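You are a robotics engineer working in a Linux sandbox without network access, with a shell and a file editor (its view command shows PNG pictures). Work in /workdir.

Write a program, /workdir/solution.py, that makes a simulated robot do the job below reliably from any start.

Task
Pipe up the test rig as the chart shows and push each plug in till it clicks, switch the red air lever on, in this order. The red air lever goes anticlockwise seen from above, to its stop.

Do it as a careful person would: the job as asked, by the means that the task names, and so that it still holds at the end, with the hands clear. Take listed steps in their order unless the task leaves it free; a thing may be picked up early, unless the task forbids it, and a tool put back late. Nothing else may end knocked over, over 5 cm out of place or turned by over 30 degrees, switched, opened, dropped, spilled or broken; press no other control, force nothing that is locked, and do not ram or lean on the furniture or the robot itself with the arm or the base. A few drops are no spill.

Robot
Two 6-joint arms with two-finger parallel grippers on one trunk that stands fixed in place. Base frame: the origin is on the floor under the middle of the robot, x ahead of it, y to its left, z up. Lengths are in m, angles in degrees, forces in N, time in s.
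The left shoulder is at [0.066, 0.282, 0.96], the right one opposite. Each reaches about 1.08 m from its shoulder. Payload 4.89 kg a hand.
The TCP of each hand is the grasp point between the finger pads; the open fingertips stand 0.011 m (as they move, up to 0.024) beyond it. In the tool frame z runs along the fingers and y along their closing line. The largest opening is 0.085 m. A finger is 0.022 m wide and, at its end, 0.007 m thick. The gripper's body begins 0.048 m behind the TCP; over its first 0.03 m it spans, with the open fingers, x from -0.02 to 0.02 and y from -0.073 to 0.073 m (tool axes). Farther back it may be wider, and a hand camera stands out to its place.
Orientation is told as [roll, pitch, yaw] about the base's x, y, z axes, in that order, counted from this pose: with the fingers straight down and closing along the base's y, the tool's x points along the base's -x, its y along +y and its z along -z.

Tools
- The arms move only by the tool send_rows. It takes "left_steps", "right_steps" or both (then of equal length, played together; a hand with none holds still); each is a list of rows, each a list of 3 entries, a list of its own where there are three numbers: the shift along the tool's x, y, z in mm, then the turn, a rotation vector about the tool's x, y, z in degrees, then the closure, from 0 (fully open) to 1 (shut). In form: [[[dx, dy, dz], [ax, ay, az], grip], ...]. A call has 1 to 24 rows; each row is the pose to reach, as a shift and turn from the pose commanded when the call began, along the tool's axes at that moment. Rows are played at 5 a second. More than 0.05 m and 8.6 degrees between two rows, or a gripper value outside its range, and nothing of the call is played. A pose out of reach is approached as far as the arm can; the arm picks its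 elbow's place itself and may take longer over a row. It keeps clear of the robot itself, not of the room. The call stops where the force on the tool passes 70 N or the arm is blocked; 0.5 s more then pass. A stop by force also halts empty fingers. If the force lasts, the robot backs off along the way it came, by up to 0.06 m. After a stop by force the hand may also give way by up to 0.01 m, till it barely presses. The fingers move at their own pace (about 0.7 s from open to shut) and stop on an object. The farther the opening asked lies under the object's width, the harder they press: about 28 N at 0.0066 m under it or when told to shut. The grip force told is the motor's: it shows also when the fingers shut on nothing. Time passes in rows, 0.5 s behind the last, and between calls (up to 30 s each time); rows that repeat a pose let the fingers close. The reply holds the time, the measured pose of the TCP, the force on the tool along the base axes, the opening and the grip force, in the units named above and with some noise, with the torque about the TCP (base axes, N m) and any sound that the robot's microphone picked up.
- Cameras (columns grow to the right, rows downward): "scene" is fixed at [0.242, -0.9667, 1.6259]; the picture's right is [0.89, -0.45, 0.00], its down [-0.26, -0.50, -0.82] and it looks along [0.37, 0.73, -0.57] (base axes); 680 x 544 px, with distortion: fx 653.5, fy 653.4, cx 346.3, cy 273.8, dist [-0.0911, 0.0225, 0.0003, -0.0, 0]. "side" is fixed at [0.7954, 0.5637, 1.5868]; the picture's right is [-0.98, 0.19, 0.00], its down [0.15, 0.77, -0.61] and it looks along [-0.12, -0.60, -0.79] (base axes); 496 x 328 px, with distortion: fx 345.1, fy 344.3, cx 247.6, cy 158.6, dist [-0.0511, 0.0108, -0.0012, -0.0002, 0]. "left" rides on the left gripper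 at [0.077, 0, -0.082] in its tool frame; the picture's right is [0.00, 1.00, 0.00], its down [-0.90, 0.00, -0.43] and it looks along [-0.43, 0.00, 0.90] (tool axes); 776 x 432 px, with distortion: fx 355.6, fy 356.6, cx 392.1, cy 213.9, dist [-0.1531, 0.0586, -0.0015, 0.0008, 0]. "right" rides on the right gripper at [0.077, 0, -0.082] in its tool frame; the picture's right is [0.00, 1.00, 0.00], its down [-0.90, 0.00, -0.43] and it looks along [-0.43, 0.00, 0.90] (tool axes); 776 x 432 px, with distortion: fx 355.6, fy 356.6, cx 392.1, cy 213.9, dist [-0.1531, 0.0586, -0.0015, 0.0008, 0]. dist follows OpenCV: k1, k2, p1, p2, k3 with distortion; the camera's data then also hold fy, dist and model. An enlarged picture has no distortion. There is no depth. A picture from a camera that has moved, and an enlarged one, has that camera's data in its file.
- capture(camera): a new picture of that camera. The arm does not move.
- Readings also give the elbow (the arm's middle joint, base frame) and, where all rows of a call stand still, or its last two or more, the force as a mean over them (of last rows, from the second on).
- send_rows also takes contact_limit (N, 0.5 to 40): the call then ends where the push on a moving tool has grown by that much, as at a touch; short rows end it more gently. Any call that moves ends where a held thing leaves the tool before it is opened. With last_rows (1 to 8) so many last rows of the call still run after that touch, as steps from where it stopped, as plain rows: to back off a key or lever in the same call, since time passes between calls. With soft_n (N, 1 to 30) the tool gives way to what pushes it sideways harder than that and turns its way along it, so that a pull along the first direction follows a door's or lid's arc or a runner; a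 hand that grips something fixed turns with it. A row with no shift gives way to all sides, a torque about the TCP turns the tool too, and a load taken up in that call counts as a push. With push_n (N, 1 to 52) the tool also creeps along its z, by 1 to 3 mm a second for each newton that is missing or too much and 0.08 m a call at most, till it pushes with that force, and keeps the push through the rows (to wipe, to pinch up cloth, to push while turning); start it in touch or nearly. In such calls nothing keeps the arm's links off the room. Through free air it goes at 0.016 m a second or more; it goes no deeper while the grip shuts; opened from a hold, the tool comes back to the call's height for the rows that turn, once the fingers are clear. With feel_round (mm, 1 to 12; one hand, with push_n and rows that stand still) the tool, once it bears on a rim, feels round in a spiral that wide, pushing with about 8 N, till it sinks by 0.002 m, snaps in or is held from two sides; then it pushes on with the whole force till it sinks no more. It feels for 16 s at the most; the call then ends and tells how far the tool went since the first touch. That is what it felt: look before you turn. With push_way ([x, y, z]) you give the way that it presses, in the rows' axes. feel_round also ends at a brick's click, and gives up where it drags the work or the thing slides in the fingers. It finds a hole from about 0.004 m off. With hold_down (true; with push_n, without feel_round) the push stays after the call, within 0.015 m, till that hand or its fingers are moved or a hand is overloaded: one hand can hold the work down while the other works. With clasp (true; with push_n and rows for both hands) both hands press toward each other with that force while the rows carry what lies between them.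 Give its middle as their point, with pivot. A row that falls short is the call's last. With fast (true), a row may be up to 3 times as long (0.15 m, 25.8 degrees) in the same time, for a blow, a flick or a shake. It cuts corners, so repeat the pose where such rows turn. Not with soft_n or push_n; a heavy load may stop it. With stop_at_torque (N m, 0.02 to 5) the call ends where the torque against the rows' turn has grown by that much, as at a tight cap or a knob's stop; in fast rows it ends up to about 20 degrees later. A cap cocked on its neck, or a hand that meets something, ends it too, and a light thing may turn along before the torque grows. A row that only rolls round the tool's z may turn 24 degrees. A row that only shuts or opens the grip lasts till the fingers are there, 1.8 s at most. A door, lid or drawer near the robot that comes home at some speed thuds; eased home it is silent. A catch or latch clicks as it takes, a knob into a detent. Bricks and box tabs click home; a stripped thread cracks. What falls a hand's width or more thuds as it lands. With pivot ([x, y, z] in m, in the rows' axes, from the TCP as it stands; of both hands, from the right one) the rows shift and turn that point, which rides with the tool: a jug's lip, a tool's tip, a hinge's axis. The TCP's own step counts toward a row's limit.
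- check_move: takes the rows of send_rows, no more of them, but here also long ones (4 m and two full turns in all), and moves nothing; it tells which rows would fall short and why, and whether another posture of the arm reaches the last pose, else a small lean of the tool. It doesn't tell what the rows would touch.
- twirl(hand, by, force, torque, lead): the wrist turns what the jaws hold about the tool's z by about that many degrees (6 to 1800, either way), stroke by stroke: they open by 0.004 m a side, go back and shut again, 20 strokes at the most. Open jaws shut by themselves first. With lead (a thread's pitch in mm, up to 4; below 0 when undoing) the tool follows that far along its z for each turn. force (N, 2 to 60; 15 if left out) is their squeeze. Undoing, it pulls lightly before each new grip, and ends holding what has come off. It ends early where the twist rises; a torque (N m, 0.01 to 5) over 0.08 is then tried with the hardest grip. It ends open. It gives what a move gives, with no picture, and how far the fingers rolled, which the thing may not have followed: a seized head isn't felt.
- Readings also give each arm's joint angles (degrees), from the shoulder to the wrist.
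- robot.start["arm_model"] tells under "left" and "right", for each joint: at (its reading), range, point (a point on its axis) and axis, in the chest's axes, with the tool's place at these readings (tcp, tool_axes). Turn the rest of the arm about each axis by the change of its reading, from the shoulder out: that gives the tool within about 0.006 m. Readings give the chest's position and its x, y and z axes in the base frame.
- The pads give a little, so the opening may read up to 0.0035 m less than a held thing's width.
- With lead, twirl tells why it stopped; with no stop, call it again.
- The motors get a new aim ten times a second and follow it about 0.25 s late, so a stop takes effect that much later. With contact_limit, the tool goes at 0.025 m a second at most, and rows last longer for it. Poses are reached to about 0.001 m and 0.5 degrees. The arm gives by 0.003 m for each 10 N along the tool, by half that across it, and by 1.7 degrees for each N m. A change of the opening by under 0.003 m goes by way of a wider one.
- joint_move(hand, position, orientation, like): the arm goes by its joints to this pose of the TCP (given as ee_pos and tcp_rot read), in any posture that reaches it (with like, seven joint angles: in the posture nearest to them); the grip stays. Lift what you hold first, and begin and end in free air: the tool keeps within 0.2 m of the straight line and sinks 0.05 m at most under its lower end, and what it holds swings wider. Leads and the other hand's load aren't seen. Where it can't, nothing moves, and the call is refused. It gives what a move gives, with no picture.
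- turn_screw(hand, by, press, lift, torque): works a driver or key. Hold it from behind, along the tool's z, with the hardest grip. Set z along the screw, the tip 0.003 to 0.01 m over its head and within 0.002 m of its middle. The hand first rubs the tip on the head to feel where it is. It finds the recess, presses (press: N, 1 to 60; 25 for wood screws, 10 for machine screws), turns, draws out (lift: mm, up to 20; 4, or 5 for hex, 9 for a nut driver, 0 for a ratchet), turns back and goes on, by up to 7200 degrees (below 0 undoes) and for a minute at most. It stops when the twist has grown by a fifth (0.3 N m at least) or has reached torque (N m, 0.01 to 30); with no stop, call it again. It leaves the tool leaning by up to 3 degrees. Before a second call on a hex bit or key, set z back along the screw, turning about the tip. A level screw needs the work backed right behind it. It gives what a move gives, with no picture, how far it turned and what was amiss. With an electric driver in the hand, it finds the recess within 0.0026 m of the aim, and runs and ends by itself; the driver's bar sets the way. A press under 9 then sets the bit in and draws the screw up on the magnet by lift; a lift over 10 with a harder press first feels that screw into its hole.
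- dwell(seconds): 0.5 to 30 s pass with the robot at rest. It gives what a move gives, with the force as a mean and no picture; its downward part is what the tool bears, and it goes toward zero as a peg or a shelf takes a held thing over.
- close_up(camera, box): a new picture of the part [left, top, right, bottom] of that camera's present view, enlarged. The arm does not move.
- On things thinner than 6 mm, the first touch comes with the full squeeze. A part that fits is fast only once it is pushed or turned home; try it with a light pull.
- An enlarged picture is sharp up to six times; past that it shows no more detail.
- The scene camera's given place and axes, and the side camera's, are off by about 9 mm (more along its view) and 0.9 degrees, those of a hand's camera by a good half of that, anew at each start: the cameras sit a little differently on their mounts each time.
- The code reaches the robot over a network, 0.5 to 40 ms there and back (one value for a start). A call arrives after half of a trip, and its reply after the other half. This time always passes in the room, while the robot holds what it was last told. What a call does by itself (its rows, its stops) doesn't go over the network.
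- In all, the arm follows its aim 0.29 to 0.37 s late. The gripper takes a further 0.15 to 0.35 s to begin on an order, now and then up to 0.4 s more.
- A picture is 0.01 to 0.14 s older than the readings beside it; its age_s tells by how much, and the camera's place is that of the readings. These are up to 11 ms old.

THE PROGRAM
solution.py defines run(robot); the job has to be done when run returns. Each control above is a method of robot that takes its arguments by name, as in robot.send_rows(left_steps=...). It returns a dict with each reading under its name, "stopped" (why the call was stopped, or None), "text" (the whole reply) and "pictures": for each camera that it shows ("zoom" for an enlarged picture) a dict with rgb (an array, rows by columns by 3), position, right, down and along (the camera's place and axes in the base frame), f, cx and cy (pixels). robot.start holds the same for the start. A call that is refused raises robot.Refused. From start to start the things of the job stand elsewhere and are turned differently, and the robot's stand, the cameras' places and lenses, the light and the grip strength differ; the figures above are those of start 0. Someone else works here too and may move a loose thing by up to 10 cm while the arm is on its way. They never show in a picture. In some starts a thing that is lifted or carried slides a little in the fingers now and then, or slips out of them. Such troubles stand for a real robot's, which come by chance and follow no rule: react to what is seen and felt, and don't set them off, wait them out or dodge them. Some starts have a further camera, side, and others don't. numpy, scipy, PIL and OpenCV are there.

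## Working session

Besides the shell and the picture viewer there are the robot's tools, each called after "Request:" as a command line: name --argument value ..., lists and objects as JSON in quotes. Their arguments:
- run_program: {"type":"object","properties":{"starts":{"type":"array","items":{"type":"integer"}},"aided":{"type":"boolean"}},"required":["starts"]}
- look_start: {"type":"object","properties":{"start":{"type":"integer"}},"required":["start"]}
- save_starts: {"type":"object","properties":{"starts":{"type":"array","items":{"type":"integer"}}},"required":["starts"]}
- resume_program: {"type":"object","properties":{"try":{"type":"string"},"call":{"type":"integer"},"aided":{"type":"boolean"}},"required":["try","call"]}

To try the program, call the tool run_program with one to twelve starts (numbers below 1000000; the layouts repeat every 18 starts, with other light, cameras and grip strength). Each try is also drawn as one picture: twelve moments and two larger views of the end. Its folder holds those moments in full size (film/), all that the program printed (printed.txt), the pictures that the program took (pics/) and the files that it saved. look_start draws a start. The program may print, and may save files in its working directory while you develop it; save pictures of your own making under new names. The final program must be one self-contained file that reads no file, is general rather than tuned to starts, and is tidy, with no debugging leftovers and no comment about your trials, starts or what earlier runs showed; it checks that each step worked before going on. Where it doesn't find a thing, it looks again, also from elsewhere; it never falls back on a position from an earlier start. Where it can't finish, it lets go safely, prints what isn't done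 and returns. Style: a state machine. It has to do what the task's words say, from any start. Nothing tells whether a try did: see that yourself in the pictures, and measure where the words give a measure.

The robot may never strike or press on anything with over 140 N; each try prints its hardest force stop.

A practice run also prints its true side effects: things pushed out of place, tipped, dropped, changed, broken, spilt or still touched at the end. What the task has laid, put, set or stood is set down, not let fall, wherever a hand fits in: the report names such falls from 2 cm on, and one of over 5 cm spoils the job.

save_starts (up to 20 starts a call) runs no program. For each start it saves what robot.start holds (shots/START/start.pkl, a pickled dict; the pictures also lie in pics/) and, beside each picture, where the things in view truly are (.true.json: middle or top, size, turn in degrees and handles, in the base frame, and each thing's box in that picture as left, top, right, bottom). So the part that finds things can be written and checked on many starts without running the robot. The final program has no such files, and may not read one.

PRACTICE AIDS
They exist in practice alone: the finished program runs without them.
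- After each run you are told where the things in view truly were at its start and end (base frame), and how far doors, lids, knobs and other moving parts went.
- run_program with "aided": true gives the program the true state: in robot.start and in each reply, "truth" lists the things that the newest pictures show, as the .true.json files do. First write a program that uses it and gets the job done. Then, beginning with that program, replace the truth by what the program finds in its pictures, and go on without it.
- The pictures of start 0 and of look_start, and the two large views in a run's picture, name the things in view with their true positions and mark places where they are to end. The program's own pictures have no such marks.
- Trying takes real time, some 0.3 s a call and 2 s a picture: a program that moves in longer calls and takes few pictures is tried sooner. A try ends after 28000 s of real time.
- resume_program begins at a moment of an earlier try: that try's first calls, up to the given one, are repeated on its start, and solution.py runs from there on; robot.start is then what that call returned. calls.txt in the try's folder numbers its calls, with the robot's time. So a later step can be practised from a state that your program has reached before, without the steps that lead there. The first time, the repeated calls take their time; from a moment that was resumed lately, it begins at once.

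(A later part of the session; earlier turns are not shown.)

```bash
cd /workdir && ls src dev && wc -l src/* && sed -n 1,420p solution.py
```

```text
dev:
base.py
build.sh
calls.py
chartlib.py
e1.py
e2.py
e3.py
e4.py
e5.py
ed.py
final_a.txt
fitlib.py
held.py
heldlib.py
holds.py
inject.py
lib.py
lint.py
logwrap.py
pics.py
plans.py
regress.py
roomlib.py
sheet.py
states.py
tail.py
track.py
vis1.py

src:
10_head.py
20_view.py
30_rig.py
40_plugs.py
45_room.py
50_chart.py
55_lever.py
58_plan.py
60_hands.py
70_job.py
  140 src/10_head.py
   91 src/20_view.py
  158 src/30_rig.py
  191 src/40_plugs.py
   48 src/45_room.py
  101 src/50_chart.py
   37 src/55_lever.py
  131 src/58_plan.py
  110 src/60_hands.py
  471 src/70_job.py
 1478 total
"""Pipes up the pneumatic test rig as its chart shows, then turns the air lever to its stop.

The job is a state machine (see Job). Lengths are in metres and angles in degrees; places are in
the base frame unless a name says otherwise.
"""
import dataclasses
import enum
import functools
import itertools
from collections import Counter, defaultdict, namedtuple

import cv2
import numpy as np
from scipy import ndimage, optimize, special
from scipy.spatial.transform import Rotation

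HANDS = ("left", "right")
SIDES = {"left": 1, "right": -1}
COLOURS = ("red", "yellow", "green", "blue", "black")
# The shares of red, green and blue in each hue, where the bench counts as grey.
HUES = {"red": (0.57, 0.21, 0.22), "yellow": (0.46, 0.385, 0.155),
        "green": (0.22, 0.47, 0.31), "blue": (0.18, 0.28, 0.54)}
UP = np.array([0.0, 0.0, 1.0])

# The plugs, measured along their axis from the middle of the barrel.
BARREL_RADIUS, BARREL_HALF = 0.0064, 0.014
TIP_RADIUS, TIP_END = 0.0028, 0.026
BOOT_RADIUS, BOOT_END = 0.0039, -0.022
HOSE_RADIUS, HOSE_LENGTH = 0.002, 0.345
CLICK_FORCE = 18.0  # in newtons; ample for a plug's latch

# The rig.
PORT_HEIGHT = 0.040  # of the ports over the bench
RING_RADIUS = 0.0065  # of the brass ring round a port
RIG_HEIGHT = 0.125
BLOCK_MARGIN = 0.032  # how far a block reaches beyond its outer ports
HANDLE_LENGTH, HANDLE_OVERHANG = 0.062, 0.008  # of the lever's handle, on either side of its pivot
LEVER_FOOT_RADIUS = 0.026
LEVER_TRAVEL = 90.0

# The hands, in the tool frame.
OPENING = 0.085
FINGER_END, FINGER_HALF_WIDTH, FINGER_THICKNESS = 0.0244, 0.011, 0.007
CAMERA_PLACE = np.array([0.077, 0.0, -0.082])
CAMERA_AXIS = np.array([-0.432, 0.0, 0.902])
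GIVE = 0.0003  # of an arm, for each newton that it pushes a plug with

# How a plug is taken and carried.
LEAN = 20.0  # of the fingers toward the plug's tip, which keeps the wrist off the rig
AHEAD, BELOW = 0.010, 0.0212  # the middle of a level plug, from the TCP
PLUG_OPENING, HOSE_OPENING, LEVER_OPENING = 0.021, 0.014, 0.026
CARRY_LIFT = 0.014  # over the ports
SAFE_HEIGHT = 0.17  # of a TCP that travels over the bench
# Where both hands look for loose plugs: depth, side and height by the rig, and lean.
OVERVIEWS = ((-0.17, 0.2, 0.31, 0), (-0.04, 0.17, 0.24, -15), (-0.26, 0.17, 0.3, -10), (-0.1, 0.36, 0.25, -5))

FAILED_FITS = (ValueError, IndexError, cv2.error)  # what a fit raises on pictures that show too little

Pose = namedtuple("Pose", "place axes")


class Setback(Exception):
    """A step did not work; the job may try it again."""


# ---------------------------------------------------------------- geometry

def unit(vectors):
    vectors = np.asarray(vectors, float)
    return vectors / np.linalg.norm(vectors, axis=-1, keepdims=True)


def distance(a, b):
    return np.linalg.norm(np.subtract(a, b), axis=-1)


def count_near(place, others, reach):
    return sum(distance(place, other) < reach for other in others)


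def direction(heading, rise=0.0):
    heading, rise = np.radians([heading, rise])
    return np.array([np.cos(heading) * np.cos(rise), np.sin(heading) * np.cos(rise), np.sin(rise)])


def heading_of(vector):
    return float(np.degrees(np.arctan2(vector[1], vector[0])))


def wrapped(angle):
    return (angle + 180.0) % 360.0 - 180.0


def tool_axes(roll, pitch, yaw):
    turn = Rotation.from_euler("xyz", [roll, pitch, yaw], degrees=True)
    return turn.as_matrix() @ np.diag([-1.0, 1.0, -1.0])


def leaning(lean, heading):
    """Axes of a tool whose fingers point down and, by the lean, toward the heading."""
    return tool_axes(0.0, -lean, heading)


def shifted(pose, shift):
    return Pose(pose.place + shift, pose.axes)


def withdrawn(pose, length):
    return shifted(pose, -length * pose.axes[:, 2])


def spin(angle):
    """The matrix of an anticlockwise turn, seen from above."""
    return Rotation.from_rotvec(angle * UP, degrees=True).as_matrix()


def looking_at(target, range_, lean, heading):
    """The tool pose that has the target in the middle of the hand's picture."""
    axes = leaning(lean, heading)
    return Pose(target - axes @ (CAMERA_PLACE + range_ * CAMERA_AXIS), axes)


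def plane_grid(middle, across, down, half_width, half_height, step):
    """Points on a plane, laid out like the pixels of a picture."""
    columns = np.arange(-round(half_width / step), round(half_width / step) + 1) * step
    rows = np.arange(-round(half_height / step), round(half_height / step) + 1) * step
    return middle + columns[None, :, None] * across + rows[:, None, None] * down


def nearest_to_rays(origins, rays):
    """The point nearest to all rays, and its largest distance from one of them."""
    across = np.eye(3) - rays[:, :, None] * rays[:, None, :]
    point = np.linalg.lstsq(across.sum(0), np.einsum("nij,nj->i", across, origins), rcond=None)[0]
    return point, np.linalg.norm(np.cross(point - origins, rays), axis=1).max()


def ramp(values, low, high):
    return np.clip((values - low) / (high - low), 0.0, 1.0)


# ---------------------------------------------------------------- pictures

class View:
    """A picture of a hand camera, with the geometry that links its pixels to the room."""

    def __init__(self, picture, hand, tool, opening, mount, white):
        self.rgb = (picture["rgb"] / white).astype(np.float32)
        self.hand, self.tool, self.opening = hand, tool, opening
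        self.lens = np.array([[picture["f"], 0.0, picture["cx"]],
                              [0.0, picture.get("fy", picture["f"]), picture["cy"]],
                              [0.0, 0.0, 1.0]])
        self.distortion = np.array(picture.get("dist", np.zeros(5)), float)
        told_axes = np.array([picture["right"], picture["down"], picture["along"]]).T
        self.told = Pose(np.array(picture["position"]), Rotation.from_matrix(told_axes).as_matrix())
        self.remount(mount)
        self.clear = np.ones(self.rgb.shape[:2], np.float32)  # 0 where a known thing is in the way
        self.dark = np.zeros_like(self.clear)  # 1 where the background may be as dark as a black plug
        self.leave_out(tool.place + corners @ tool.axes.T for corners in finger_hulls(opening))

    def remount(self, mount):
        """Corrects the camera's told pose by a shift and a turn in its own axes."""
        self.place = self.told.place + self.told.axes @ mount[:3]
        self.axes = self.told.axes @ Rotation.from_rotvec(mount[3:]).as_matrix()

    def pixels(self, points):
        local = (np.asarray(points) - self.place) @ self.axes
        depth = np.maximum(local[..., 2], 1e-3)
        x, y = np.clip(local[..., 0] / depth, -3, 3), np.clip(local[..., 1] / depth, -3, 3)
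        k1, k2, p1, p2, k3 = self.distortion
        r2 = x * x + y * y
        gain = 1 + r2 * (k1 + r2 * (k2 + r2 * k3))
        column = x * gain + 2 * p1 * x * y + p2 * (r2 + 2 * x * x)
        row = y * gain + 2 * p2 * x * y + p1 * (r2 + 2 * y * y)
        return np.stack([column, row], -1) * self.lens.diagonal()[:2] + self.lens[:2, 2]

    def rays(self, pixels):
        flat = cv2.undistortPointsIter(np.array(pixels, float).reshape(-1, 1, 2), self.lens,
                                       self.distortion, None, None, (3, 30, 1e-9))[:, 0]
        return unit(np.c_[flat, np.ones(len(flat))] @ self.axes.T)

    def sample(self, image, points, outside=0.0):
        """The values of an image of this view where the points appear."""
        shape, count = np.shape(points)[:-1], np.size(points) // 3
        pixels = self.pixels(points).astype(np.float32).reshape(-1, 2)
        table = np.pad(pixels, ((0, 256 - count % 256), (0, 0))).reshape(-1, 256, 2)
        values = cv2.remap(image, table, None, cv2.INTER_LINEAR, borderValue=(outside,) * 3)
        return values.reshape(-1, *image.shape[2:])[:count].reshape(shape + image.shape[2:])

    def outline(self, corners):
        return cv2.convexHull(self.pixels(corners).round().astype(np.int32))

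    def leave_out(self, bodies):
        """Marks the parts of the picture that convex bodies, given by their corners, cover."""
        for corners in bodies:
            cv2.fillConvexPoly(self.clear, self.outline(corners), 0.0)
        return self

    def with_dark(self, corners):
        """Marks the part of the picture in which a dark convex body is the background."""
        cv2.fillConvexPoly(self.dark, self.outline(corners), 1.0)
        return self

    def masks(self):
        """For each colour, how surely each pixel has it, from 0 to 1."""
        tint = (self.rgb + 2) / (self.rgb + 2).sum(2, keepdims=True) - 1 / 3
        strength = np.linalg.norm(tint, axis=2) + 1e-6
        masks = {}
        for colour, hue in HUES.items():
            hue = np.float32(hue) - 1 / 3
            part = tint @ hue / np.linalg.norm(hue)
            masks[colour] = ramp(part / np.linalg.norm(hue), 0.25, 0.65) * ramp(part / strength, 0.86, 0.93)
        light = self.rgb.max(2)
        usual = np.percentile(light[self.clear > 0], 70)
        lit = self.clear * (light > 0.5 * usual) * (strength < 0.05) + np.float32(0.01)
        window = (round(self.lens[0, 0] / 8),) * 2
        background = cv2.blur(lit * np.where(lit > 0.5, light, usual), window) / cv2.blur(lit, window)
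        coolness = 3 * (tint[..., 2] - tint[..., 0])  # a shadow keeps the bench's warm tint, a black thing does not
        masks["black"] = ramp(self.rgb[..., 0] / background - coolness, 0.62, 0.36) * ramp(strength, 0.11, 0.07)
        return {colour: mask * self.clear for colour, mask in masks.items()}


def finger_hulls(opening):
    """The corners of convex bodies that enclose the fingers and their links, in the tool frame."""
    half, end = opening / 2, FINGER_END - 0.0134 * (opening / OPENING) ** 3
    pad = [(half + y, end - z) for y, z in ((0, 0), (0.008, 0), (0.014, 0.008), (0.024, 0.04), (0, 0.04))]
    link = [(half, end - 0.04), (half + 0.024, end - 0.034), (0.075, -0.06), (0.01, -0.06)]
    return [np.array([(x, side * y, z) for y, z in profile for x in (-half_width, half_width)])
            for profile, half_width in ((pad, FINGER_HALF_WIDTH), (link, 0.02)) for side in (1, -1)]


# ---------------------------------------------------------------- the ports

def ring_scores(view, grid, step):
    """How much the picture looks like a port's brass ring round each point of an upright grid."""
    reach = round(1.6 * RING_RADIUS / step)
    offsets = np.arange(-reach, reach + 1) * step
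    radii = np.hypot(offsets[None], offsets[:, None])
    ring = np.exp(-((radii - RING_RADIUS) / 0.0018) ** 2).astype(np.float32)
    brass = view.sample(view.rgb[..., 0] - view.rgb[..., 2], grid)
    likeness = cv2.matchTemplate(brass, ring, cv2.TM_CCOEFF_NORMED)
    contrast = cv2.matchTemplate(brass, ring, cv2.TM_CCOEFF) / (ring.var() * ring.size)
    return np.pad(likeness * (contrast > 12), reach)


def spot_rings(view):
    """The rings in a picture, each as a point whose range is guessed from its size."""
    step, found = 0.001, []
    for ahead in 0.15 * 1.15 ** np.arange(7):
        grid = plane_grid(view.place + ahead * np.array([1.0, 0.0, -1.1]), direction(90), UP,
                          2.0 * ahead, 0.9 * ahead, step)
        scores = ring_scores(view, grid, step)
        peaks = (scores > 0.6) & (scores == ndimage.maximum_filter(scores, 15))
        found += zip(scores[peaks], grid[peaks])
    rings = []
    for _, point in sorted(found, key=lambda pair: -pair[0]):
        if all(distance(unit(point - view.place), unit(ring - view.place)) > 0.03 for ring in rings):
            rings.append(point)
    return rings


def pin_ring(view, guess, along, reach):
    """The exact pixel of a ring that lies within reach of a guessed place, or None."""
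    step, half = 0.0004, 1.6 * RING_RADIUS + reach
    grid = plane_grid(guess, along, UP, half, half, step)
    scores = ring_scores(view, grid, step)
    row, column = np.unravel_index(scores.argmax(), scores.shape)
    near = scores[row - 1:row + 2, column - 1:column + 2]
    if scores.max() < 0.7 or near.min() <= 0:
        return None
    sideways, upward = ((a - c) / (2 * (a - 2 * b + c)) for a, b, c in (near[1], near[:, 1]))
    return view.pixels(grid[row, column] + step * (sideways * along + upward * UP))


def rings_in_pair(first, second):
    """The places of the rings that two pictures from different heights both show."""
    places, origins = [], np.array([first.place, second.place])
    for guesses in itertools.product(spot_rings(first), spot_rings(second)):
        point, miss = nearest_to_rays(origins, unit(guesses - origins))
        ratios = distance(point, origins) / distance(guesses, origins)
        if miss < 0.002 and np.abs(ratios - 1).max() < 0.25:
            places.append(point)
    return places


def longest_row(points, tolerance):
    """The largest part of the points that lies on one level line, from right to left."""
    best = np.empty((0, 3))
    points = np.reshape(points, (-1, 3))
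    for a, b in itertools.combinations(points, 2):
        if distance(a, b) > 0.05:
            on_line = np.linalg.norm(np.cross(points - a, unit((b - a) * [1, 1, 0])), axis=1) < tolerance
            best = max(best, points[on_line], key=len)
    return best[np.argsort(best[:, 1])]


def merged(points, tolerance):
    """The points, with those that lie close together replaced by their mean."""
    groups = []
    for point in points:
        group = next((g for g in groups if distance(g[0], point) < tolerance), None)
        if group is None:
            groups.append([point])
        else:
            group.append(point)
    return np.array([np.mean(group, 0) for group in groups])


def adjust(views, ports, mounts, reach):
    """Fits the ports' places and the cameras' mounts to the rings in the pictures.

    Returns the ports that at least three pictures show, the mounts and the misfit in pixels.
    """
    if len(ports) < 3:
        raise Setback("too few ports are in sight")
    along = unit((ports[-1] - ports[0]) * [1, 1, 0])
    sightings = []
    for view in views:
        view.remount(mounts[view.hand])
        pins = {i: pin_ring(view, port, along, reach) for i, port in enumerate(ports)}
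        seen = [i for i, pin in pins.items() if pin is not None]
        sightings.append((view, seen, np.reshape([pins[i] for i in seen], (-1, 2))))

    def unpack(values):
        return dict(zip(HANDS, values[:12].reshape(2, 6))), values[12:].reshape(-1, 3)

    def errors(values):
        new_mounts, new_ports = unpack(values)
        parts = []
        for view, seen, pins in sightings:
            view.remount(new_mounts[view.hand])
            parts.append((view.pixels(new_ports[seen]) - pins).ravel())
        parts.append((new_ports[:, 2] - new_ports[:, 2].mean()) / 0.0005)
        parts.append(values[:12] / np.tile([0.03] * 3 + [0.05] * 3, 2))
        return np.concatenate(parts)

    start = np.concatenate([mounts[hand] for hand in HANDS] + [ports.ravel()])
    fit = optimize.least_squares(errors, start, loss="soft_l1", f_scale=0.3, x_scale=0.001)
    misfit = np.abs(errors(fit.x)).mean()
    mounts, ports = unpack(fit.x)
    times_seen = Counter(i for _, seen, _ in sightings for i in seen)
    return ports[[times_seen[i] >= 3 for i in range(len(ports))]], mounts, misfit


class Rig:
    """The row of ports, and the frame that it gives to the bench."""

    def __init__(self, ports):
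        self.ports = ports
        self.middle = (ports[0] + ports[-1]) / 2
        line = np.linalg.svd((ports - ports.mean(0)) * [1, 1, 0])[2][0]
        self.along = line * np.sign(line[1])
        self.inward = np.cross(self.along, UP)
        self.heading = heading_of(self.inward)
        self.bench = ports[:, 2].mean() - PORT_HEIGHT
        self.origin = np.array([*self.middle[:2], self.bench])
        self.half_length = distance(ports[0], ports[-1]) / 2

    def point(self, depth, side, height):
        """The place so far behind the ports' faces, left of their middle and over the bench."""
        return self.origin + depth * self.inward + side * self.along + height * UP

    def local(self, points):
        """Depth, side and height of the points."""
        return np.moveaxis((points - self.origin) @ np.array([self.inward, self.along, UP]).T, -1, 0)


def calibrate(views, rows):
    """The rig and the cameras' mounts, from each hand's pictures and its rough row of ports."""
    mounts, ports = {hand: np.zeros(6) for hand in HANDS}, []
    for hand, row in rows.items():
        for reach in (0.014, 0.004):
            row, fit, _ = adjust(views[hand], row, mounts, reach)
            mounts[hand] = fit[hand]
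        ports += list(row)
    ports = longest_row(merged(ports, 0.01), 0.005)
    ports, mounts, misfit = adjust(views["left"] + views["right"], ports, mounts, 0.004)
    if len(ports) != 2 * len(COLOURS) or misfit > 0.5:
        raise Setback("the pictures do not agree on two ports for each hose")
    return Rig(ports), mounts


def bench_white(views, rig):
    """The tint that the bench has in these pictures."""
    grid = plane_grid(rig.point(-0.08, 0, 0), rig.along, rig.inward, rig.half_length, 0.05, 0.005)
    colours = np.vstack([view.sample(view.rgb, grid)[view.sample(view.clear, grid) > 0.99] for view in views])
    return np.median((colours + 1) / (colours + 1).mean(1, keepdims=True), axis=0)


# ---------------------------------------------------------------- the plugs

class Plug(namedtuple("Plug", "colour middle axis")):
    """A plug: the middle of its barrel, and the axis that points to its tip."""

    @property
    def heading(self):
        return heading_of(self.axis)

    @property
    def rise(self):
        return float(np.degrees(np.arcsin(self.axis[2])))

    def point(self, along):
        return self.middle + np.multiply.outer(along, self.axis)

    def sections(self):
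        """Colour, rear and front end, and rear and front radius of each part, from the hose to the tip."""
        return ((self.colour, BOOT_END - 0.008, BOOT_END, HOSE_RADIUS, HOSE_RADIUS),
                ("black", BOOT_END, -BARREL_HALF, 0.75 * BOOT_RADIUS, BOOT_RADIUS),
                (self.colour, -BARREL_HALF, BARREL_HALF, BARREL_RADIUS, BARREL_RADIUS),
                ("yellow", BARREL_HALF, TIP_END, TIP_RADIUS, TIP_RADIUS))

    def silhouettes(self, origin, rays, blur):
        """How much each ray from the origin sees of each section, from 0 to 1."""
        cosine = rays @ self.axis
        sine = np.sqrt(np.maximum(1 - cosine ** 2, 1e-6))
        offset = origin - self.middle
        beside = rays @ np.cross(self.axis, offset) / sine
        along = (offset @ self.axis - cosine * (rays @ offset)) / sine
        shares = []
```

```bash
cd /workdir && sed -n 420,900p solution.py
```

```text
        shares = []
        for _, rear, front, *radii in self.sections():
            radius = np.interp(along / sine, (rear, front), radii)
            cap = np.abs(cosine) * np.sqrt(np.maximum(radius ** 2 - beside ** 2, 0) + 1e-7)
            beyond = np.abs(along - sine * (rear + front) / 2) - sine * (front - rear) / 2 - cap
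            shares.append(special.expit(-np.maximum(np.abs(beside) - radius, beyond) / blur))
        free = np.ones(len(rays))
        for share in shares if offset @ self.axis < 0 else shares[::-1]:
            share *= free
            free -= share
        return shares


class Hold(namedtuple("Hold", "middle rise")):
    """How a plug sits in the fingers: its middle from the TCP and its tilt, at the usual lean and heading 0."""

    @classmethod
    def of(cls, plug, tool):
        level = tool.axes @ leaning(LEAN, 0).T
        return cls((plug.middle - tool.place) @ level * [1, 0, 1], np.degrees(np.arcsin(plug.axis @ level[:, 2])))

    def plug(self, colour, tool):
        level = tool.axes @ leaning(LEAN, 0).T
        return Plug(colour, tool.place + level @ self.middle, level @ direction(0, self.rise))


class Patch:
    """The part of a picture round a plug, as rays with their colours."""

    def __init__(self, view, plug, margin):
        self.origin = view.place
        sight = unit(plug.middle - view.place)
        across = unit(np.cross(sight, plug.axis))
        along = np.cross(across, sight)
        half_length = TIP_END * (along @ plug.axis) + BARREL_RADIUS * abs(sight @ plug.axis)
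        self.pixel = max(distance(plug.middle, view.place) / view.lens[0, 0], margin / 12)
        grid = plane_grid(plug.middle, across, along, BARREL_RADIUS + margin, half_length + margin, self.pixel)
        masks = {colour: view.sample(mask, grid).ravel() for colour, mask in view.masks.items()}
        shown = {plug.colour, "black", "yellow"}
        others = np.max([masks[colour] for colour in COLOURS if colour not in shown], axis=0)
        self.weights = view.sample(view.clear, grid).ravel() * (1 - others / 2)  # other things may cover it
        self.masks = {colour: masks[colour] for colour in shown}
        self.trust_in_black = 1 - view.sample(view.dark, grid).ravel()
        if plug.colour != "black":
            self.trust_in_black /= 2  # shadows look black too
        self.rays = unit(grid - view.place).reshape(-1, 3)

    def errors(self, plug):
        errors = {colour: mask.copy() for colour, mask in self.masks.items()}
        for section, share in zip(plug.sections(), plug.silhouettes(self.origin, self.rays, self.pixel / 2)):
            errors[section[0]] -= share
        errors["black"] *= self.trust_in_black
        return np.concatenate([error * self.weights for error in errors.values()]) * self.pixel * 1000

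    def tally(self, plug):
        """For the boot, barrel, tip and surroundings: the area in sight, and that with the part's colour."""
        hose, *parts = plug.silhouettes(self.origin, self.rays, self.pixel / 4)
        parts.append(1 - hose - sum(parts))
        colours = ("black", plug.colour, "yellow", plug.colour)
        return self.pixel ** 2 * np.array([(part @ self.weights, part @ (self.weights * self.masks[colour]))
                                           for part, colour in zip(parts, colours)]).T


def likeness(plug, views):
    """How much the pictures look like this plug, from 0 to 1."""
    in_sight, coloured = sum(Patch(view, plug, 0.004).tally(plug) for view in views)
    boot, barrel, tip, round_it = coloured / (in_sight + np.array([5e-6, 3e-5, 5e-6, 1e-5]))
    ends = {"black": tip, "yellow": boot}.get(plug.colour, max(boot, tip))
    return (barrel - round_it) * (0.4 + 0.6 * ramp(ends, 0.1, 0.5))


def shows_barrel(plug, views):
    """Whether the pictures have the plug's colour over most of its barrel."""
    in_sight, coloured = sum(Patch(view, plug, 0.004).tally(plug) for view in views)
    return coloured[1] > 0.5 * in_sight[1]


def fitted(guess, views, slack=(0.01, 0.01, 0.005, 10, 20)):
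    """The plug near the guess whose outline fits the pictures best.

    The slack tells how far off the guess may be: ahead, sideways, upward, in rise and in heading.
    """
    left = unit(np.cross(UP, guess.axis))
    frame = np.array([guess.axis, left, np.cross(guess.axis, left)]).T

    def moved(change):
        change = (change - 1) * slack
        turn = Rotation.from_rotvec(frame[:, 1:] @ change[3:], degrees=True)
        return Plug(guess.colour, guess.middle + frame @ change[:3], turn.apply(guess.axis))

    def errors(change):
        plug = moved(change)
        return np.concatenate([patch.errors(plug) for patch in patches] + [2 * (change - 1)])

    change = np.ones(5)
    for margin in (0.012, 0.005):
        patches = [Patch(view, moved(change), margin) for view in views]
        change = optimize.least_squares(errors, change, ftol=1e-3, max_nfev=20).x
    return moved(change)


def agreement(views, colour, points):
    """How surely the points have the colour, in the mean over the pictures that show them."""
    seen = sum(view.sample(view.clear, points) for view in views)
    return sum(view.sample(view.masks[colour], points) for view in views) / (seen + 0.1)


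def thick_spots(colour, views, grid):
    """The places at or over a level grid where something of the colour is thicker than a hose."""
    step = distance(grid[0, 0], grid[0, 1])
    disc = cv2.getStructuringElement(cv2.MORPH_ELLIPSE, (2 * round(0.0045 / step) + 1,) * 2).astype(np.float32)
    lifts = np.array([0.0, 0.009, 0.018, 0.028])
    scores = np.array([cv2.filter2D(agreement(views, colour, grid + lift * UP), -1, disc / disc.sum())
                       - 2 * lift for lift in lifts])
    scores = ndimage.gaussian_filter(scores, (0, 0.003 / step, 0.003 / step))
    apart = round(0.016 / step)
    peaks = (scores > 0.45) & (scores == ndimage.maximum_filter(scores, (7, apart, apart)))
    layers, rows, columns = np.nonzero(peaks)
    return (grid[rows, columns] + lifts[layers, None] * UP)[np.argsort(-scores[peaks])]


def rough_plug(colour, views, spot):
    """The level plug round a thick spot whose parts best have their colours."""
    axes = np.array([direction(heading) for heading in range(0, 360, 10)])
    middles = spot + np.linspace(-0.009, 0.009, 7)[:, None, None] * axes

    def have(part_colour, *alongs):
        points = middles[..., None, :] + np.array(alongs)[:, None] * axes[:, None]
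        return agreement(views, part_colour, points.reshape(-1, len(alongs), 3)).mean(1)

    scores = 2 * have(colour, -0.011, -0.005, 0.005, 0.011) + have("black", -0.019) + have("yellow", 0.02, 0.023)
    shift, turn = np.unravel_index(scores.argmax(), middles.shape[:2])
    return Plug(colour, middles[shift, turn], axes[turn])


def find_plugs(colour, views, grid, has_room, least_likeness):
    """The plugs of a colour on or over a level grid, where there is room for one; low and sure ones first."""
    found = []
    for spot in list(filter(has_room, thick_spots(colour, views, grid)))[:8]:
        plug = rough_plug(colour, views, spot)
        if likeness(plug, views) > 0.15:
            plug = fitted(plug, views)
            found.append((likeness(plug, views), plug))
    plugs = []
    for score, plug in sorted(found, key=lambda pair: 8 * pair[1].middle[2] - pair[0]):
        is_new = all(distance(plug.middle, other.middle) > 0.011 for other in plugs)
        if score > least_likeness and is_new and has_room(plug.middle):
            plugs.append(plug)
    return plugs


def plug_at_seat(seat, views):
    """The plug that sits in a port, home or not, or None if the port is empty."""
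    views = sorted(views, key=lambda view: distance(view.place, seat.middle))[:2]
    plug = fitted(seat, views, slack=(0.005, 0.0005, 0.0005, 1, 1))
    gap = (seat.middle - plug.middle) @ seat.axis
    if not shows_barrel(plug, views) or distance(plug.middle, seat.point(-gap)) > 0.005:
        return None
    return Plug(seat.colour, seat.point(-max(gap, 0.0)), seat.axis)


# ---------------------------------------------------------------- the room round a plug

def trace_hose(plug, views, rig):
    """Points along the hose from the plug backward, as far as the pictures show it."""
    step, floor = 0.005, rig.bench + HOSE_RADIUS
    points, heading, unseen = [plug.point(BOOT_END)], plug.heading + 180, 0
    choices = np.array(list(itertools.product(np.arange(-40, 41, 5), np.arange(-36, 37, 12))))
    while len(points) < 30 and unseen < 4:
        ways = np.array([direction(heading + turn, rise) for turn, rise in choices])
        ahead = points[-1] + step * np.array([1, 2, 3])[:, None] * ways[:, None]
        ahead[..., 2] = np.maximum(ahead[..., 2], floor)
        seen = agreement(views, plug.colour, ahead)
        best = np.argmax(seen @ [0.4, 0.35, 0.25] - np.abs(choices) @ [0.003, 0.001] - 10 * ahead[:, 0, 2])
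        unseen = 0 if seen[best, 0] > 0.5 else unseen + 1
        heading += choices[best, 0]
        points.append(ahead[best, 0])
    return np.array(points[:len(points) - unseen])


def obstacles_round(plug, hose, views, rig):
    """The points near a plug, other than itself and its traced hose, that no picture shows empty."""
    step = 0.002
    level = plane_grid(plug.point(-0.03), rig.along, rig.inward, 0.11, 0.11, step).reshape(-1, 3)
    level = level[rig.local(level)[0] < -0.004] * [1, 1, 0]
    points = np.vstack([level + (rig.bench + height) * UP for height in np.arange(step, 0.065, step)])
    for view in views:
        filled = cv2.dilate(np.max([*view.masks.values(), 1 - view.clear], axis=0), np.ones((3, 3)))
        points = points[view.sample(filled, points, outside=1.0) > 0.4]
    own = [(point, BARREL_RADIUS + 0.001) for point in plug.point(np.linspace(-0.012, 0.012, 13))]
    own += [(point, BOOT_RADIUS) for point in (*plug.point(np.linspace(BOOT_END, TIP_END - 0.002, 24)), *hose)]
    votes = np.zeros((len(COLOURS), len(points)))
    for view in views:
        sights = unit(points - view.place)
        on_own = np.any([np.linalg.norm(np.cross(sights, point - view.place), axis=1) < radius
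                         for point, radius in own], axis=0)
        for row, colour in zip(votes, COLOURS):
            may_be_own = on_own & (colour in (plug.colour, "black", "yellow"))
            row += (view.sample(view.masks[colour], points) > 0.7) & ~may_be_own
    return points[votes.max(0) >= 2]


def crowding(pose, opening, obstacles, margin=0.001):
    """How many of the points lie between the fingers, or in their way to the pose."""
    x, y, z = ((obstacles - pose.place) @ pose.axes).T
    half_width = opening / 2 + FINGER_THICKNESS + 0.2 * (FINGER_END - z)
    return np.count_nonzero((np.abs(x) < FINGER_HALF_WIDTH + margin) & (np.abs(y) < half_width) & (z < FINGER_END))


# ---------------------------------------------------------------- the chart

Word = namedtuple("Word", "ink aspect")


def bar_ends(mask):
    """The left and right ends of the thin, nearly level bars in a mask, the longest first."""
    strokes = [cv2.line(np.zeros((25, 61), np.uint8), (0, 12 - drop), (60, 12 + drop), 1, 2)
               for drop in range(-9, 10, 3)]
    solid = np.max([cv2.morphologyEx(np.uint8(mask > 0.5), cv2.MORPH_OPEN, stroke) for stroke in strokes], axis=0)
    labels, count = ndimage.label(solid)
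    columns, found = np.arange(mask.shape[1]), []
    for label in range(1, count + 1):
        y, x = np.nonzero(labels == label)
        rows = np.polyval(np.polyfit(x, y, 1), columns)
        runs, _ = ndimage.label(ndimage.map_coordinates(mask, [rows, columns], order=1) > 0.5)
        ends = np.flatnonzero(runs == runs[round(x.mean())])[[0, -1]]
        if np.std(y - rows[x]) < np.ptp(x) / 40:
            found.append(np.c_[ends, rows[ends]])
    return sorted(found, key=lambda ends: ends[0, 0] - ends[1, 0])


def chart_rows(view, rig):
    """Finds the chart by its five coloured bars.

    Returns their colours from the top down, and a function that gives the points of a field of the
    chart, counted in bar lengths from the bars' left ends and in rows from the first bar.
    """
    step = 0.0006
    grid = plane_grid(rig.point(0.18, 0, 0.13), -rig.along, -direction(rig.heading, 70), 0.4, 0.16, step)
    bars = {colour: bar_ends(view.sample(view.masks[colour], grid)) for colour in COLOURS}
    if not all(bars.values()):
        raise Setback("the chart's bars are not all in sight")
    usual = np.median([bars[colour][0][:, 0] for colour in HUES], axis=0)
    bars = {colour: min(found, key=lambda ends: np.abs(ends[:, 0] - usual).sum()) for colour, found in bars.items()}
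    colours = sorted(COLOURS, key=lambda colour: bars[colour][:, 1].mean())
    corners = np.array([(end, row) for row in range(len(colours)) for end in (0, 1)], np.float32)
    warp, fits = cv2.findHomography(corners, np.vstack([bars[colour] for colour in colours]), cv2.RANSAC, 3.0)
    if warp is None or fits.sum() < len(corners) - 2:
        raise Setback("the chart's bars do not line up")

    def field(left, right, top, bottom):
        box = np.array([[left, top], [right, top], [left, bottom], [right, bottom]])
        a, b, c, d = cv2.perspectiveTransform(box[None], warp)[0]
        x = np.linspace(0, 1, round(2 * distance(a, b)))[None, :, None]
        y = np.linspace(0, 1, round(2 * distance(a, c)))[:, None, None]
        pixels = (a + x * (b - a)) * (1 - y) + (c + x * (d - c)) * y
        return grid[0, 0] + pixels @ np.array([grid[0, 1] - grid[0, 0], grid[1, 0] - grid[0, 0]])

    return colours, field


def last_word(view, points, light):
    """The last word that is written, in light or in dark letters, on an upright field of points."""
    grey = view.sample(view.rgb.mean(2), points) * (1 if light else -1)
    ground, letter = np.percentile(grey, [25, 96])
    ink = ramp(grey, ground, letter + 1e-3)
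    labels, _ = ndimage.label(ink > 0.55)
    rim = np.concatenate([labels[0], labels[-1], labels[:, 0], labels[:, -1]])
    letters = [label for label, (rows, _) in enumerate(ndimage.find_objects(labels), 1)
               if label not in rim and rows.stop - rows.start > len(ink) / 6]
    if not letters:
        return None
    y, x = np.nonzero(np.isin(labels, letters))
    slope = min(np.linspace(-0.08, 0.08, 33), key=lambda slope: np.ptp(y - slope * x)) * (len(letters) > 1)
    columns = np.unique(x)
    spaces = np.flatnonzero(np.diff(columns) > 0.5 * np.ptp(y - slope * x))
    columns = np.arange(columns[spaces[-1] + 1] if len(spaces) else columns[0], columns[-1] + 1)
    level = (y - slope * x)[x >= columns[0]]
    rows = np.arange(level.min(), level.max() + 0.5)[:, None] + slope * columns
    word = ndimage.map_coordinates(ink, np.broadcast_arrays(rows, columns), order=1)
    small = ndimage.gaussian_filter(cv2.resize(word, (72, 20), interpolation=cv2.INTER_AREA), 1.3)
    return Word(unit((small - small.mean()).ravel()), word.shape[1] / word.shape[0])


def word_likeness(first, second):
    if first is None or second is None:
        return 0.0
    return first.ink @ second.ink - 0.5 * abs(np.log(first.aspect / second.aspect))


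def links_of_chart(chart_view, label_views, rig):
    """For each colour, the numbers of the two ports whose labels its row of the chart names."""
    colours, field = chart_rows(chart_view, rig)
    names = []
    for row in range(len(colours)):
        names.append(last_word(chart_view, field(-0.25, 0.0, row - 0.68, row + 0.32), light=True))
        names.append(last_word(chart_view, field(1.02, 2.04, row - 0.56, row + 0.26), light=False))
    likenesses = np.zeros((len(names), len(rig.ports)))
    for number, port in enumerate(rig.ports):
        half_width = min(0.025, np.sort(distance(rig.ports, port))[1] / 2)
        points = plane_grid(port + 0.021 * UP, -rig.along, -UP, half_width, 0.01, 0.0002)
        for view, light in itertools.product(label_views, (True, False)):
            label = last_word(view, points, light)
            likenesses[:, number] = np.maximum(likenesses[:, number], [word_likeness(name, label) for name in names])
    rows, ports = optimize.linear_sum_assignment(likenesses, maximize=True)
    if np.sort(likenesses[rows, ports])[1] < 0.75:
        raise Setback("the chart's names do not match the ports' labels")
    return {colour: sorted(pair) for colour, pair in zip(colours, ports.reshape(-1, 2).tolist())}


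# ---------------------------------------------------------------- the air lever

Lever = namedtuple("Lever", "pivot heading")


def find_lever(views, rig, known=None):
    """The red handle that the pictures agree on, or None.

    It lies at a known lever's height and turns about its pivot; else the pivot is the end with brass under it.
    """
    level = plane_grid(rig.origin, rig.along, rig.inward, rig.half_length + 0.25, 0.12, 0.0015)
    heights = np.arange(0.024, 0.096, 0.002) if known is None else [known.pivot[2] - rig.bench]
    slices = []
    for height in heights:
        grid = level + height * UP
        seen = sum(view.sample(view.clear, grid) for view in views)
        red = (seen > 1.9) & (sum(view.sample(view.masks["red"], grid) for view in views) > 0.72 * seen)
        labels, count = ndimage.label(ndimage.binary_opening(red, np.ones((6, 6))))
        slices.append(max([[], *(grid[labels == label] for label in range(1, count + 1))], key=len))
    sizes = np.array([len(points) for points in slices])
    large = np.flatnonzero(sizes > max(100, 0.7 * sizes.max()))
    if not len(large):
        return None
    best = slices[large[len(large) // 2]]
    axis = np.linalg.svd(best - best.mean(0), full_matrices=False)[2][0]
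    ends = best.mean(0) + np.outer(np.percentile((best - best.mean(0)) @ axis, [1, 99]), axis)
    hubs = ends + np.outer([HANDLE_OVERHANG, -HANDLE_OVERHANG], axis)
    if known is None:
        signs = agreement(views, "yellow", hubs[:, None] - np.outer([0.015, 0.02, 0.025, 0.03], UP)).mean(1)
    else:
        signs = ramp(distance(hubs, known.pivot), 0.025, 0.0)
    pivot, far_end = hubs[signs.argmax()], ends[1 - signs.argmax()]
    if signs.max() < 0.3 or distance(pivot, far_end) < 0.6 * HANDLE_LENGTH:
        return None
    return Lever(pivot, heading_of(far_end - pivot))


# ---------------------------------------------------------------- planning

class Bench:
    """What stands on the bench: the rig, its lever and the plugs that sit in its ports."""

    def __init__(self, rig, lever):
        self.rig, self.lever = rig, lever
        self.seated = {}  # the colour of the plug in each filled port
        sides = np.arange(-rig.half_length - BLOCK_MARGIN, rig.half_length + BLOCK_MARGIN + 0.004, 0.005)
        self.blocks = np.array([rig.point(*place) for place in
                                itertools.product((0.0, 0.02, 0.04, 0.07), sides, np.linspace(0, RIG_HEIGHT, 20))])
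        rim = np.array([direction(heading) for heading in range(0, 360, 20)])
        foot = np.array([*lever.pivot[:2], rig.bench])
        body = [foot + 0.014 * rim + height * UP for height in np.linspace(0, lever.pivot[2] - rig.bench, 8)]
        handle = [lever.pivot + along * direction(lever.heading) + 0.014 * rim
                  for along in np.linspace(0, HANDLE_LENGTH - HANDLE_OVERHANG, 8)]
        self.lever_parts = [foot + LEVER_FOOT_RADIUS * rim + 0.003 * UP, np.vstack(body), np.vstack(handle)]
        self.fixtures = np.vstack([self.blocks, *self.lever_parts])

    def seat(self, port, colour):
        """A plug as it sits in a port."""
        return Plug(colour, self.rig.ports[port] - BARREL_HALF * self.rig.inward, self.rig.inward)

    def lying_at(self, place):
        """The place over or under this one at the height of a lying plug's axis."""
        return np.array([*place[:2], self.rig.bench + BARREL_RADIUS])

    def grid(self, middle, half_width, half_depth, step):
        return plane_grid(self.lying_at(middle), self.rig.along, self.rig.inward, half_width, half_depth, step)

    def has_room(self, place):
        """Whether the middle of a loose plug can be there."""
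        depth, side, height = self.rig.local(place)
        in_block = depth > -0.004 and np.abs(self.rig.local(self.rig.ports)[1] - side).min() < BLOCK_MARGIN
        in_lever = distance(place[:2], self.lever.pivot[:2]) < LEVER_FOOT_RADIUS
        in_port = any(distance(place, self.seat(*pair).middle) < 0.018 for pair in self.seated.items())
        return -0.003 < height < 0.05 and not (in_block or in_lever or in_port)

    def hand_fits(self, pose, opening):
        """Whether a hand can come down to this pose without meeting anything rigid."""
        plugs = [self.seat(*pair).point(np.linspace(BOOT_END, BARREL_HALF, 6)) + side * self.rig.along
                 for pair in self.seated.items() for side in (-BARREL_RADIUS, 0, BARREL_RADIUS)]
        x, y, z = ((np.vstack([self.fixtures, *plugs]) - pose.place) @ pose.axes).T
        half_x = np.interp(z, [-0.085, -0.07, -0.02, -0.012], [0.042, 0.024, 0.024, 0.015])
        fingers = opening / 2 + np.array([0.026, 0.016, 0.011])
        half_y = np.interp(z, [-0.06, -0.016, 0.016, FINGER_END], [0.075, *fingers])
        in_gripper = (np.abs(x) < half_x) & (np.abs(y) < half_y) & (z < FINGER_END)
        in_camera = (np.abs(x - 0.06) < 0.05) & (np.abs(y) < 0.035) & (z < -0.05)
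        return not np.any(in_gripper | in_camera)

    def over_bench(self, pose, gap):
        """The pose, raised if need be till the fingertips have that gap to the bench."""
        lowest = pose.place[2] + FINGER_END * pose.axes[2, 2] - FINGER_HALF_WIDTH * abs(pose.axes[2, 0])
        return shifted(pose, max(0.0, self.rig.bench + gap - lowest) * UP)

    def grasp_pose(self, plug, ahead=AHEAD):
        """The pose in which a hand holds the plug ready for its port."""
        rise = np.clip(plug.rise, -12, 12) * (abs(plug.rise) > 3)
        middle = plug.point(-ahead) + BELOW * direction(plug.heading, rise + 90)
        return self.over_bench(Pose(middle, leaning(LEAN + rise, plug.heading)), 0.001)

    def pinch_pose(self, place, heading):
        """The upright pose in which a hand holds something that runs along the heading."""
        heading = self.rig.heading + (heading - self.rig.heading + 90) % 180 - 90
        return self.over_bench(Pose(place + (FINGER_END - 0.005) * UP, leaning(0, heading)), 0.0)

    def can_grasp(self, plug, pose):
        return abs(wrapped(plug.heading - self.rig.heading)) < 105 and self.hand_fits(pose, PLUG_OPENING)

    def plan_grasp(self, plug, obstacles, tolerance):
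        """The pose to take the plug in, or None if it lies badly."""
        poses = [self.grasp_pose(plug, AHEAD + shift) for shift in (0.0, -0.002, 0.003)]
        counts = [crowding(pose, PLUG_OPENING, obstacles) if self.can_grasp(plug, pose) else np.inf for pose in poses]
        best = np.argmin(np.add(counts, [0, 3, 5]))
        return poses[best] if counts[best] <= tolerance and abs(plug.rise) < 20 else None

    def plan_pinch(self, plug, hose, obstacles, failed_places):
        """The pose and opening to take hold of a badly lying plug, or of its hose, to shift it."""
        options = [(self.pinch_pose(plug.middle, plug.heading), PLUG_OPENING)]
        options += [(self.pinch_pose(hose[i], heading_of(hose[i - 2] - hose[i + 2])), HOSE_OPENING)
                    for i in range(3, len(hose) - 2)]
        options = [option for option in options if self.hand_fits(*option)]
        if not options:
            raise Setback("no hand fits in by the plug or its hose")

        def cost(option):
            pose, opening = option
            return (crowding(pose, opening + 0.004, obstacles) + crowding(pose, opening, obstacles, margin=0.01) / 4
                    + 300 * distance(pose.place, plug.middle) + 60 * count_near(pose.place, failed_places, 0.018))

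        return min(options, key=cost)

    def plan_shift(self, plug, pinch, obstacles, port, sideways):
        """The poses through which a hand draws the plug back along its hose to a free place."""
        backward = unit((pinch.place - plug.point(0.01)) * [1, 1, 0])
        off_heading = wrapped(self.rig.heading - plug.heading)
        turns = {0.0, float(np.clip(off_heading, -45, 45)), float(np.clip(off_heading, -90, 90))}
        plans = []
        for turn, back, aside in itertools.product(turns, np.arange(0, 0.11, 0.015), np.linspace(-0.06, 0.06, 9)):
            drawn = shifted(pinch, back * backward)
            end = Pose(drawn.place + aside * np.cross(UP, backward), spin(turn) @ pinch.axes)
            middle = end.place + spin(turn) @ (plug.middle - pinch.place)
            laid = Plug(plug.colour, self.lying_at(middle), direction(plug.heading + turn))
            grasp = self.grasp_pose(laid)
            depth = self.rig.local(middle)[0]
            cost = (crowding(grasp, PLUG_OPENING + 0.016, obstacles) / 4 + 100 * (back + 2 * abs(aside))
                    + 30 * (back < 0.03) + 30 * (sideways and abs(aside) < 0.04)
                    + 300 * max(0.0, depth + 0.07) + 1000 * max(0.0, -0.24 - depth)
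                    + abs(turn) / 15 + max(0.0, abs(off_heading - turn) - 60) / 2
                    + 20 * distance(middle, self.rig.ports[port]) + 40 * (not self.can_grasp(laid, grasp)))
            plans.append((cost, drawn, end))
        for _, *poses in sorted(plans, key=lambda plan: plan[0]):
            if all(self.hand_fits(pose, PLUG_OPENING) for pose in poses):
                return poses
        raise Setback("there is no room to shift the plug")

    def hindrance(self, ports, other_ports, other_plugs):
        """How much a hose between two ports would be in the way of another hose's plugs."""
        (right, left), others = self.rig.local(self.rig.ports[ports])[1], self.rig.local(self.rig.ports[other_ports])[1]
        half_span = (left - right) / 2
        bulge = np.sqrt(max(2 * (HOSE_LENGTH / np.pi) ** 2 - half_span ** 2, 0.03 ** 2))
        angles = np.linspace(0, np.pi, 60)
        arc = np.c_[-0.03 - bulge * np.sin(angles), right + half_span * (1 + np.cos(angles))]
        cost = np.sum((right < others) & (others < left)) * ramp(bulge, 0.12, 0.07)
        for plug in other_plugs:
            depth, side, _ = self.rig.local(plug.middle)
            enclosed = np.hypot(min(depth + 0.03, 0) / bulge, (side - right) / half_span - 1) < 1
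            cost += max(np.exp(-(distance(arc, (depth, side)).min() / 0.025) ** 2), 0.6 * enclosed)
        return cost


# ---------------------------------------------------------------- the hands

class Hands:
```

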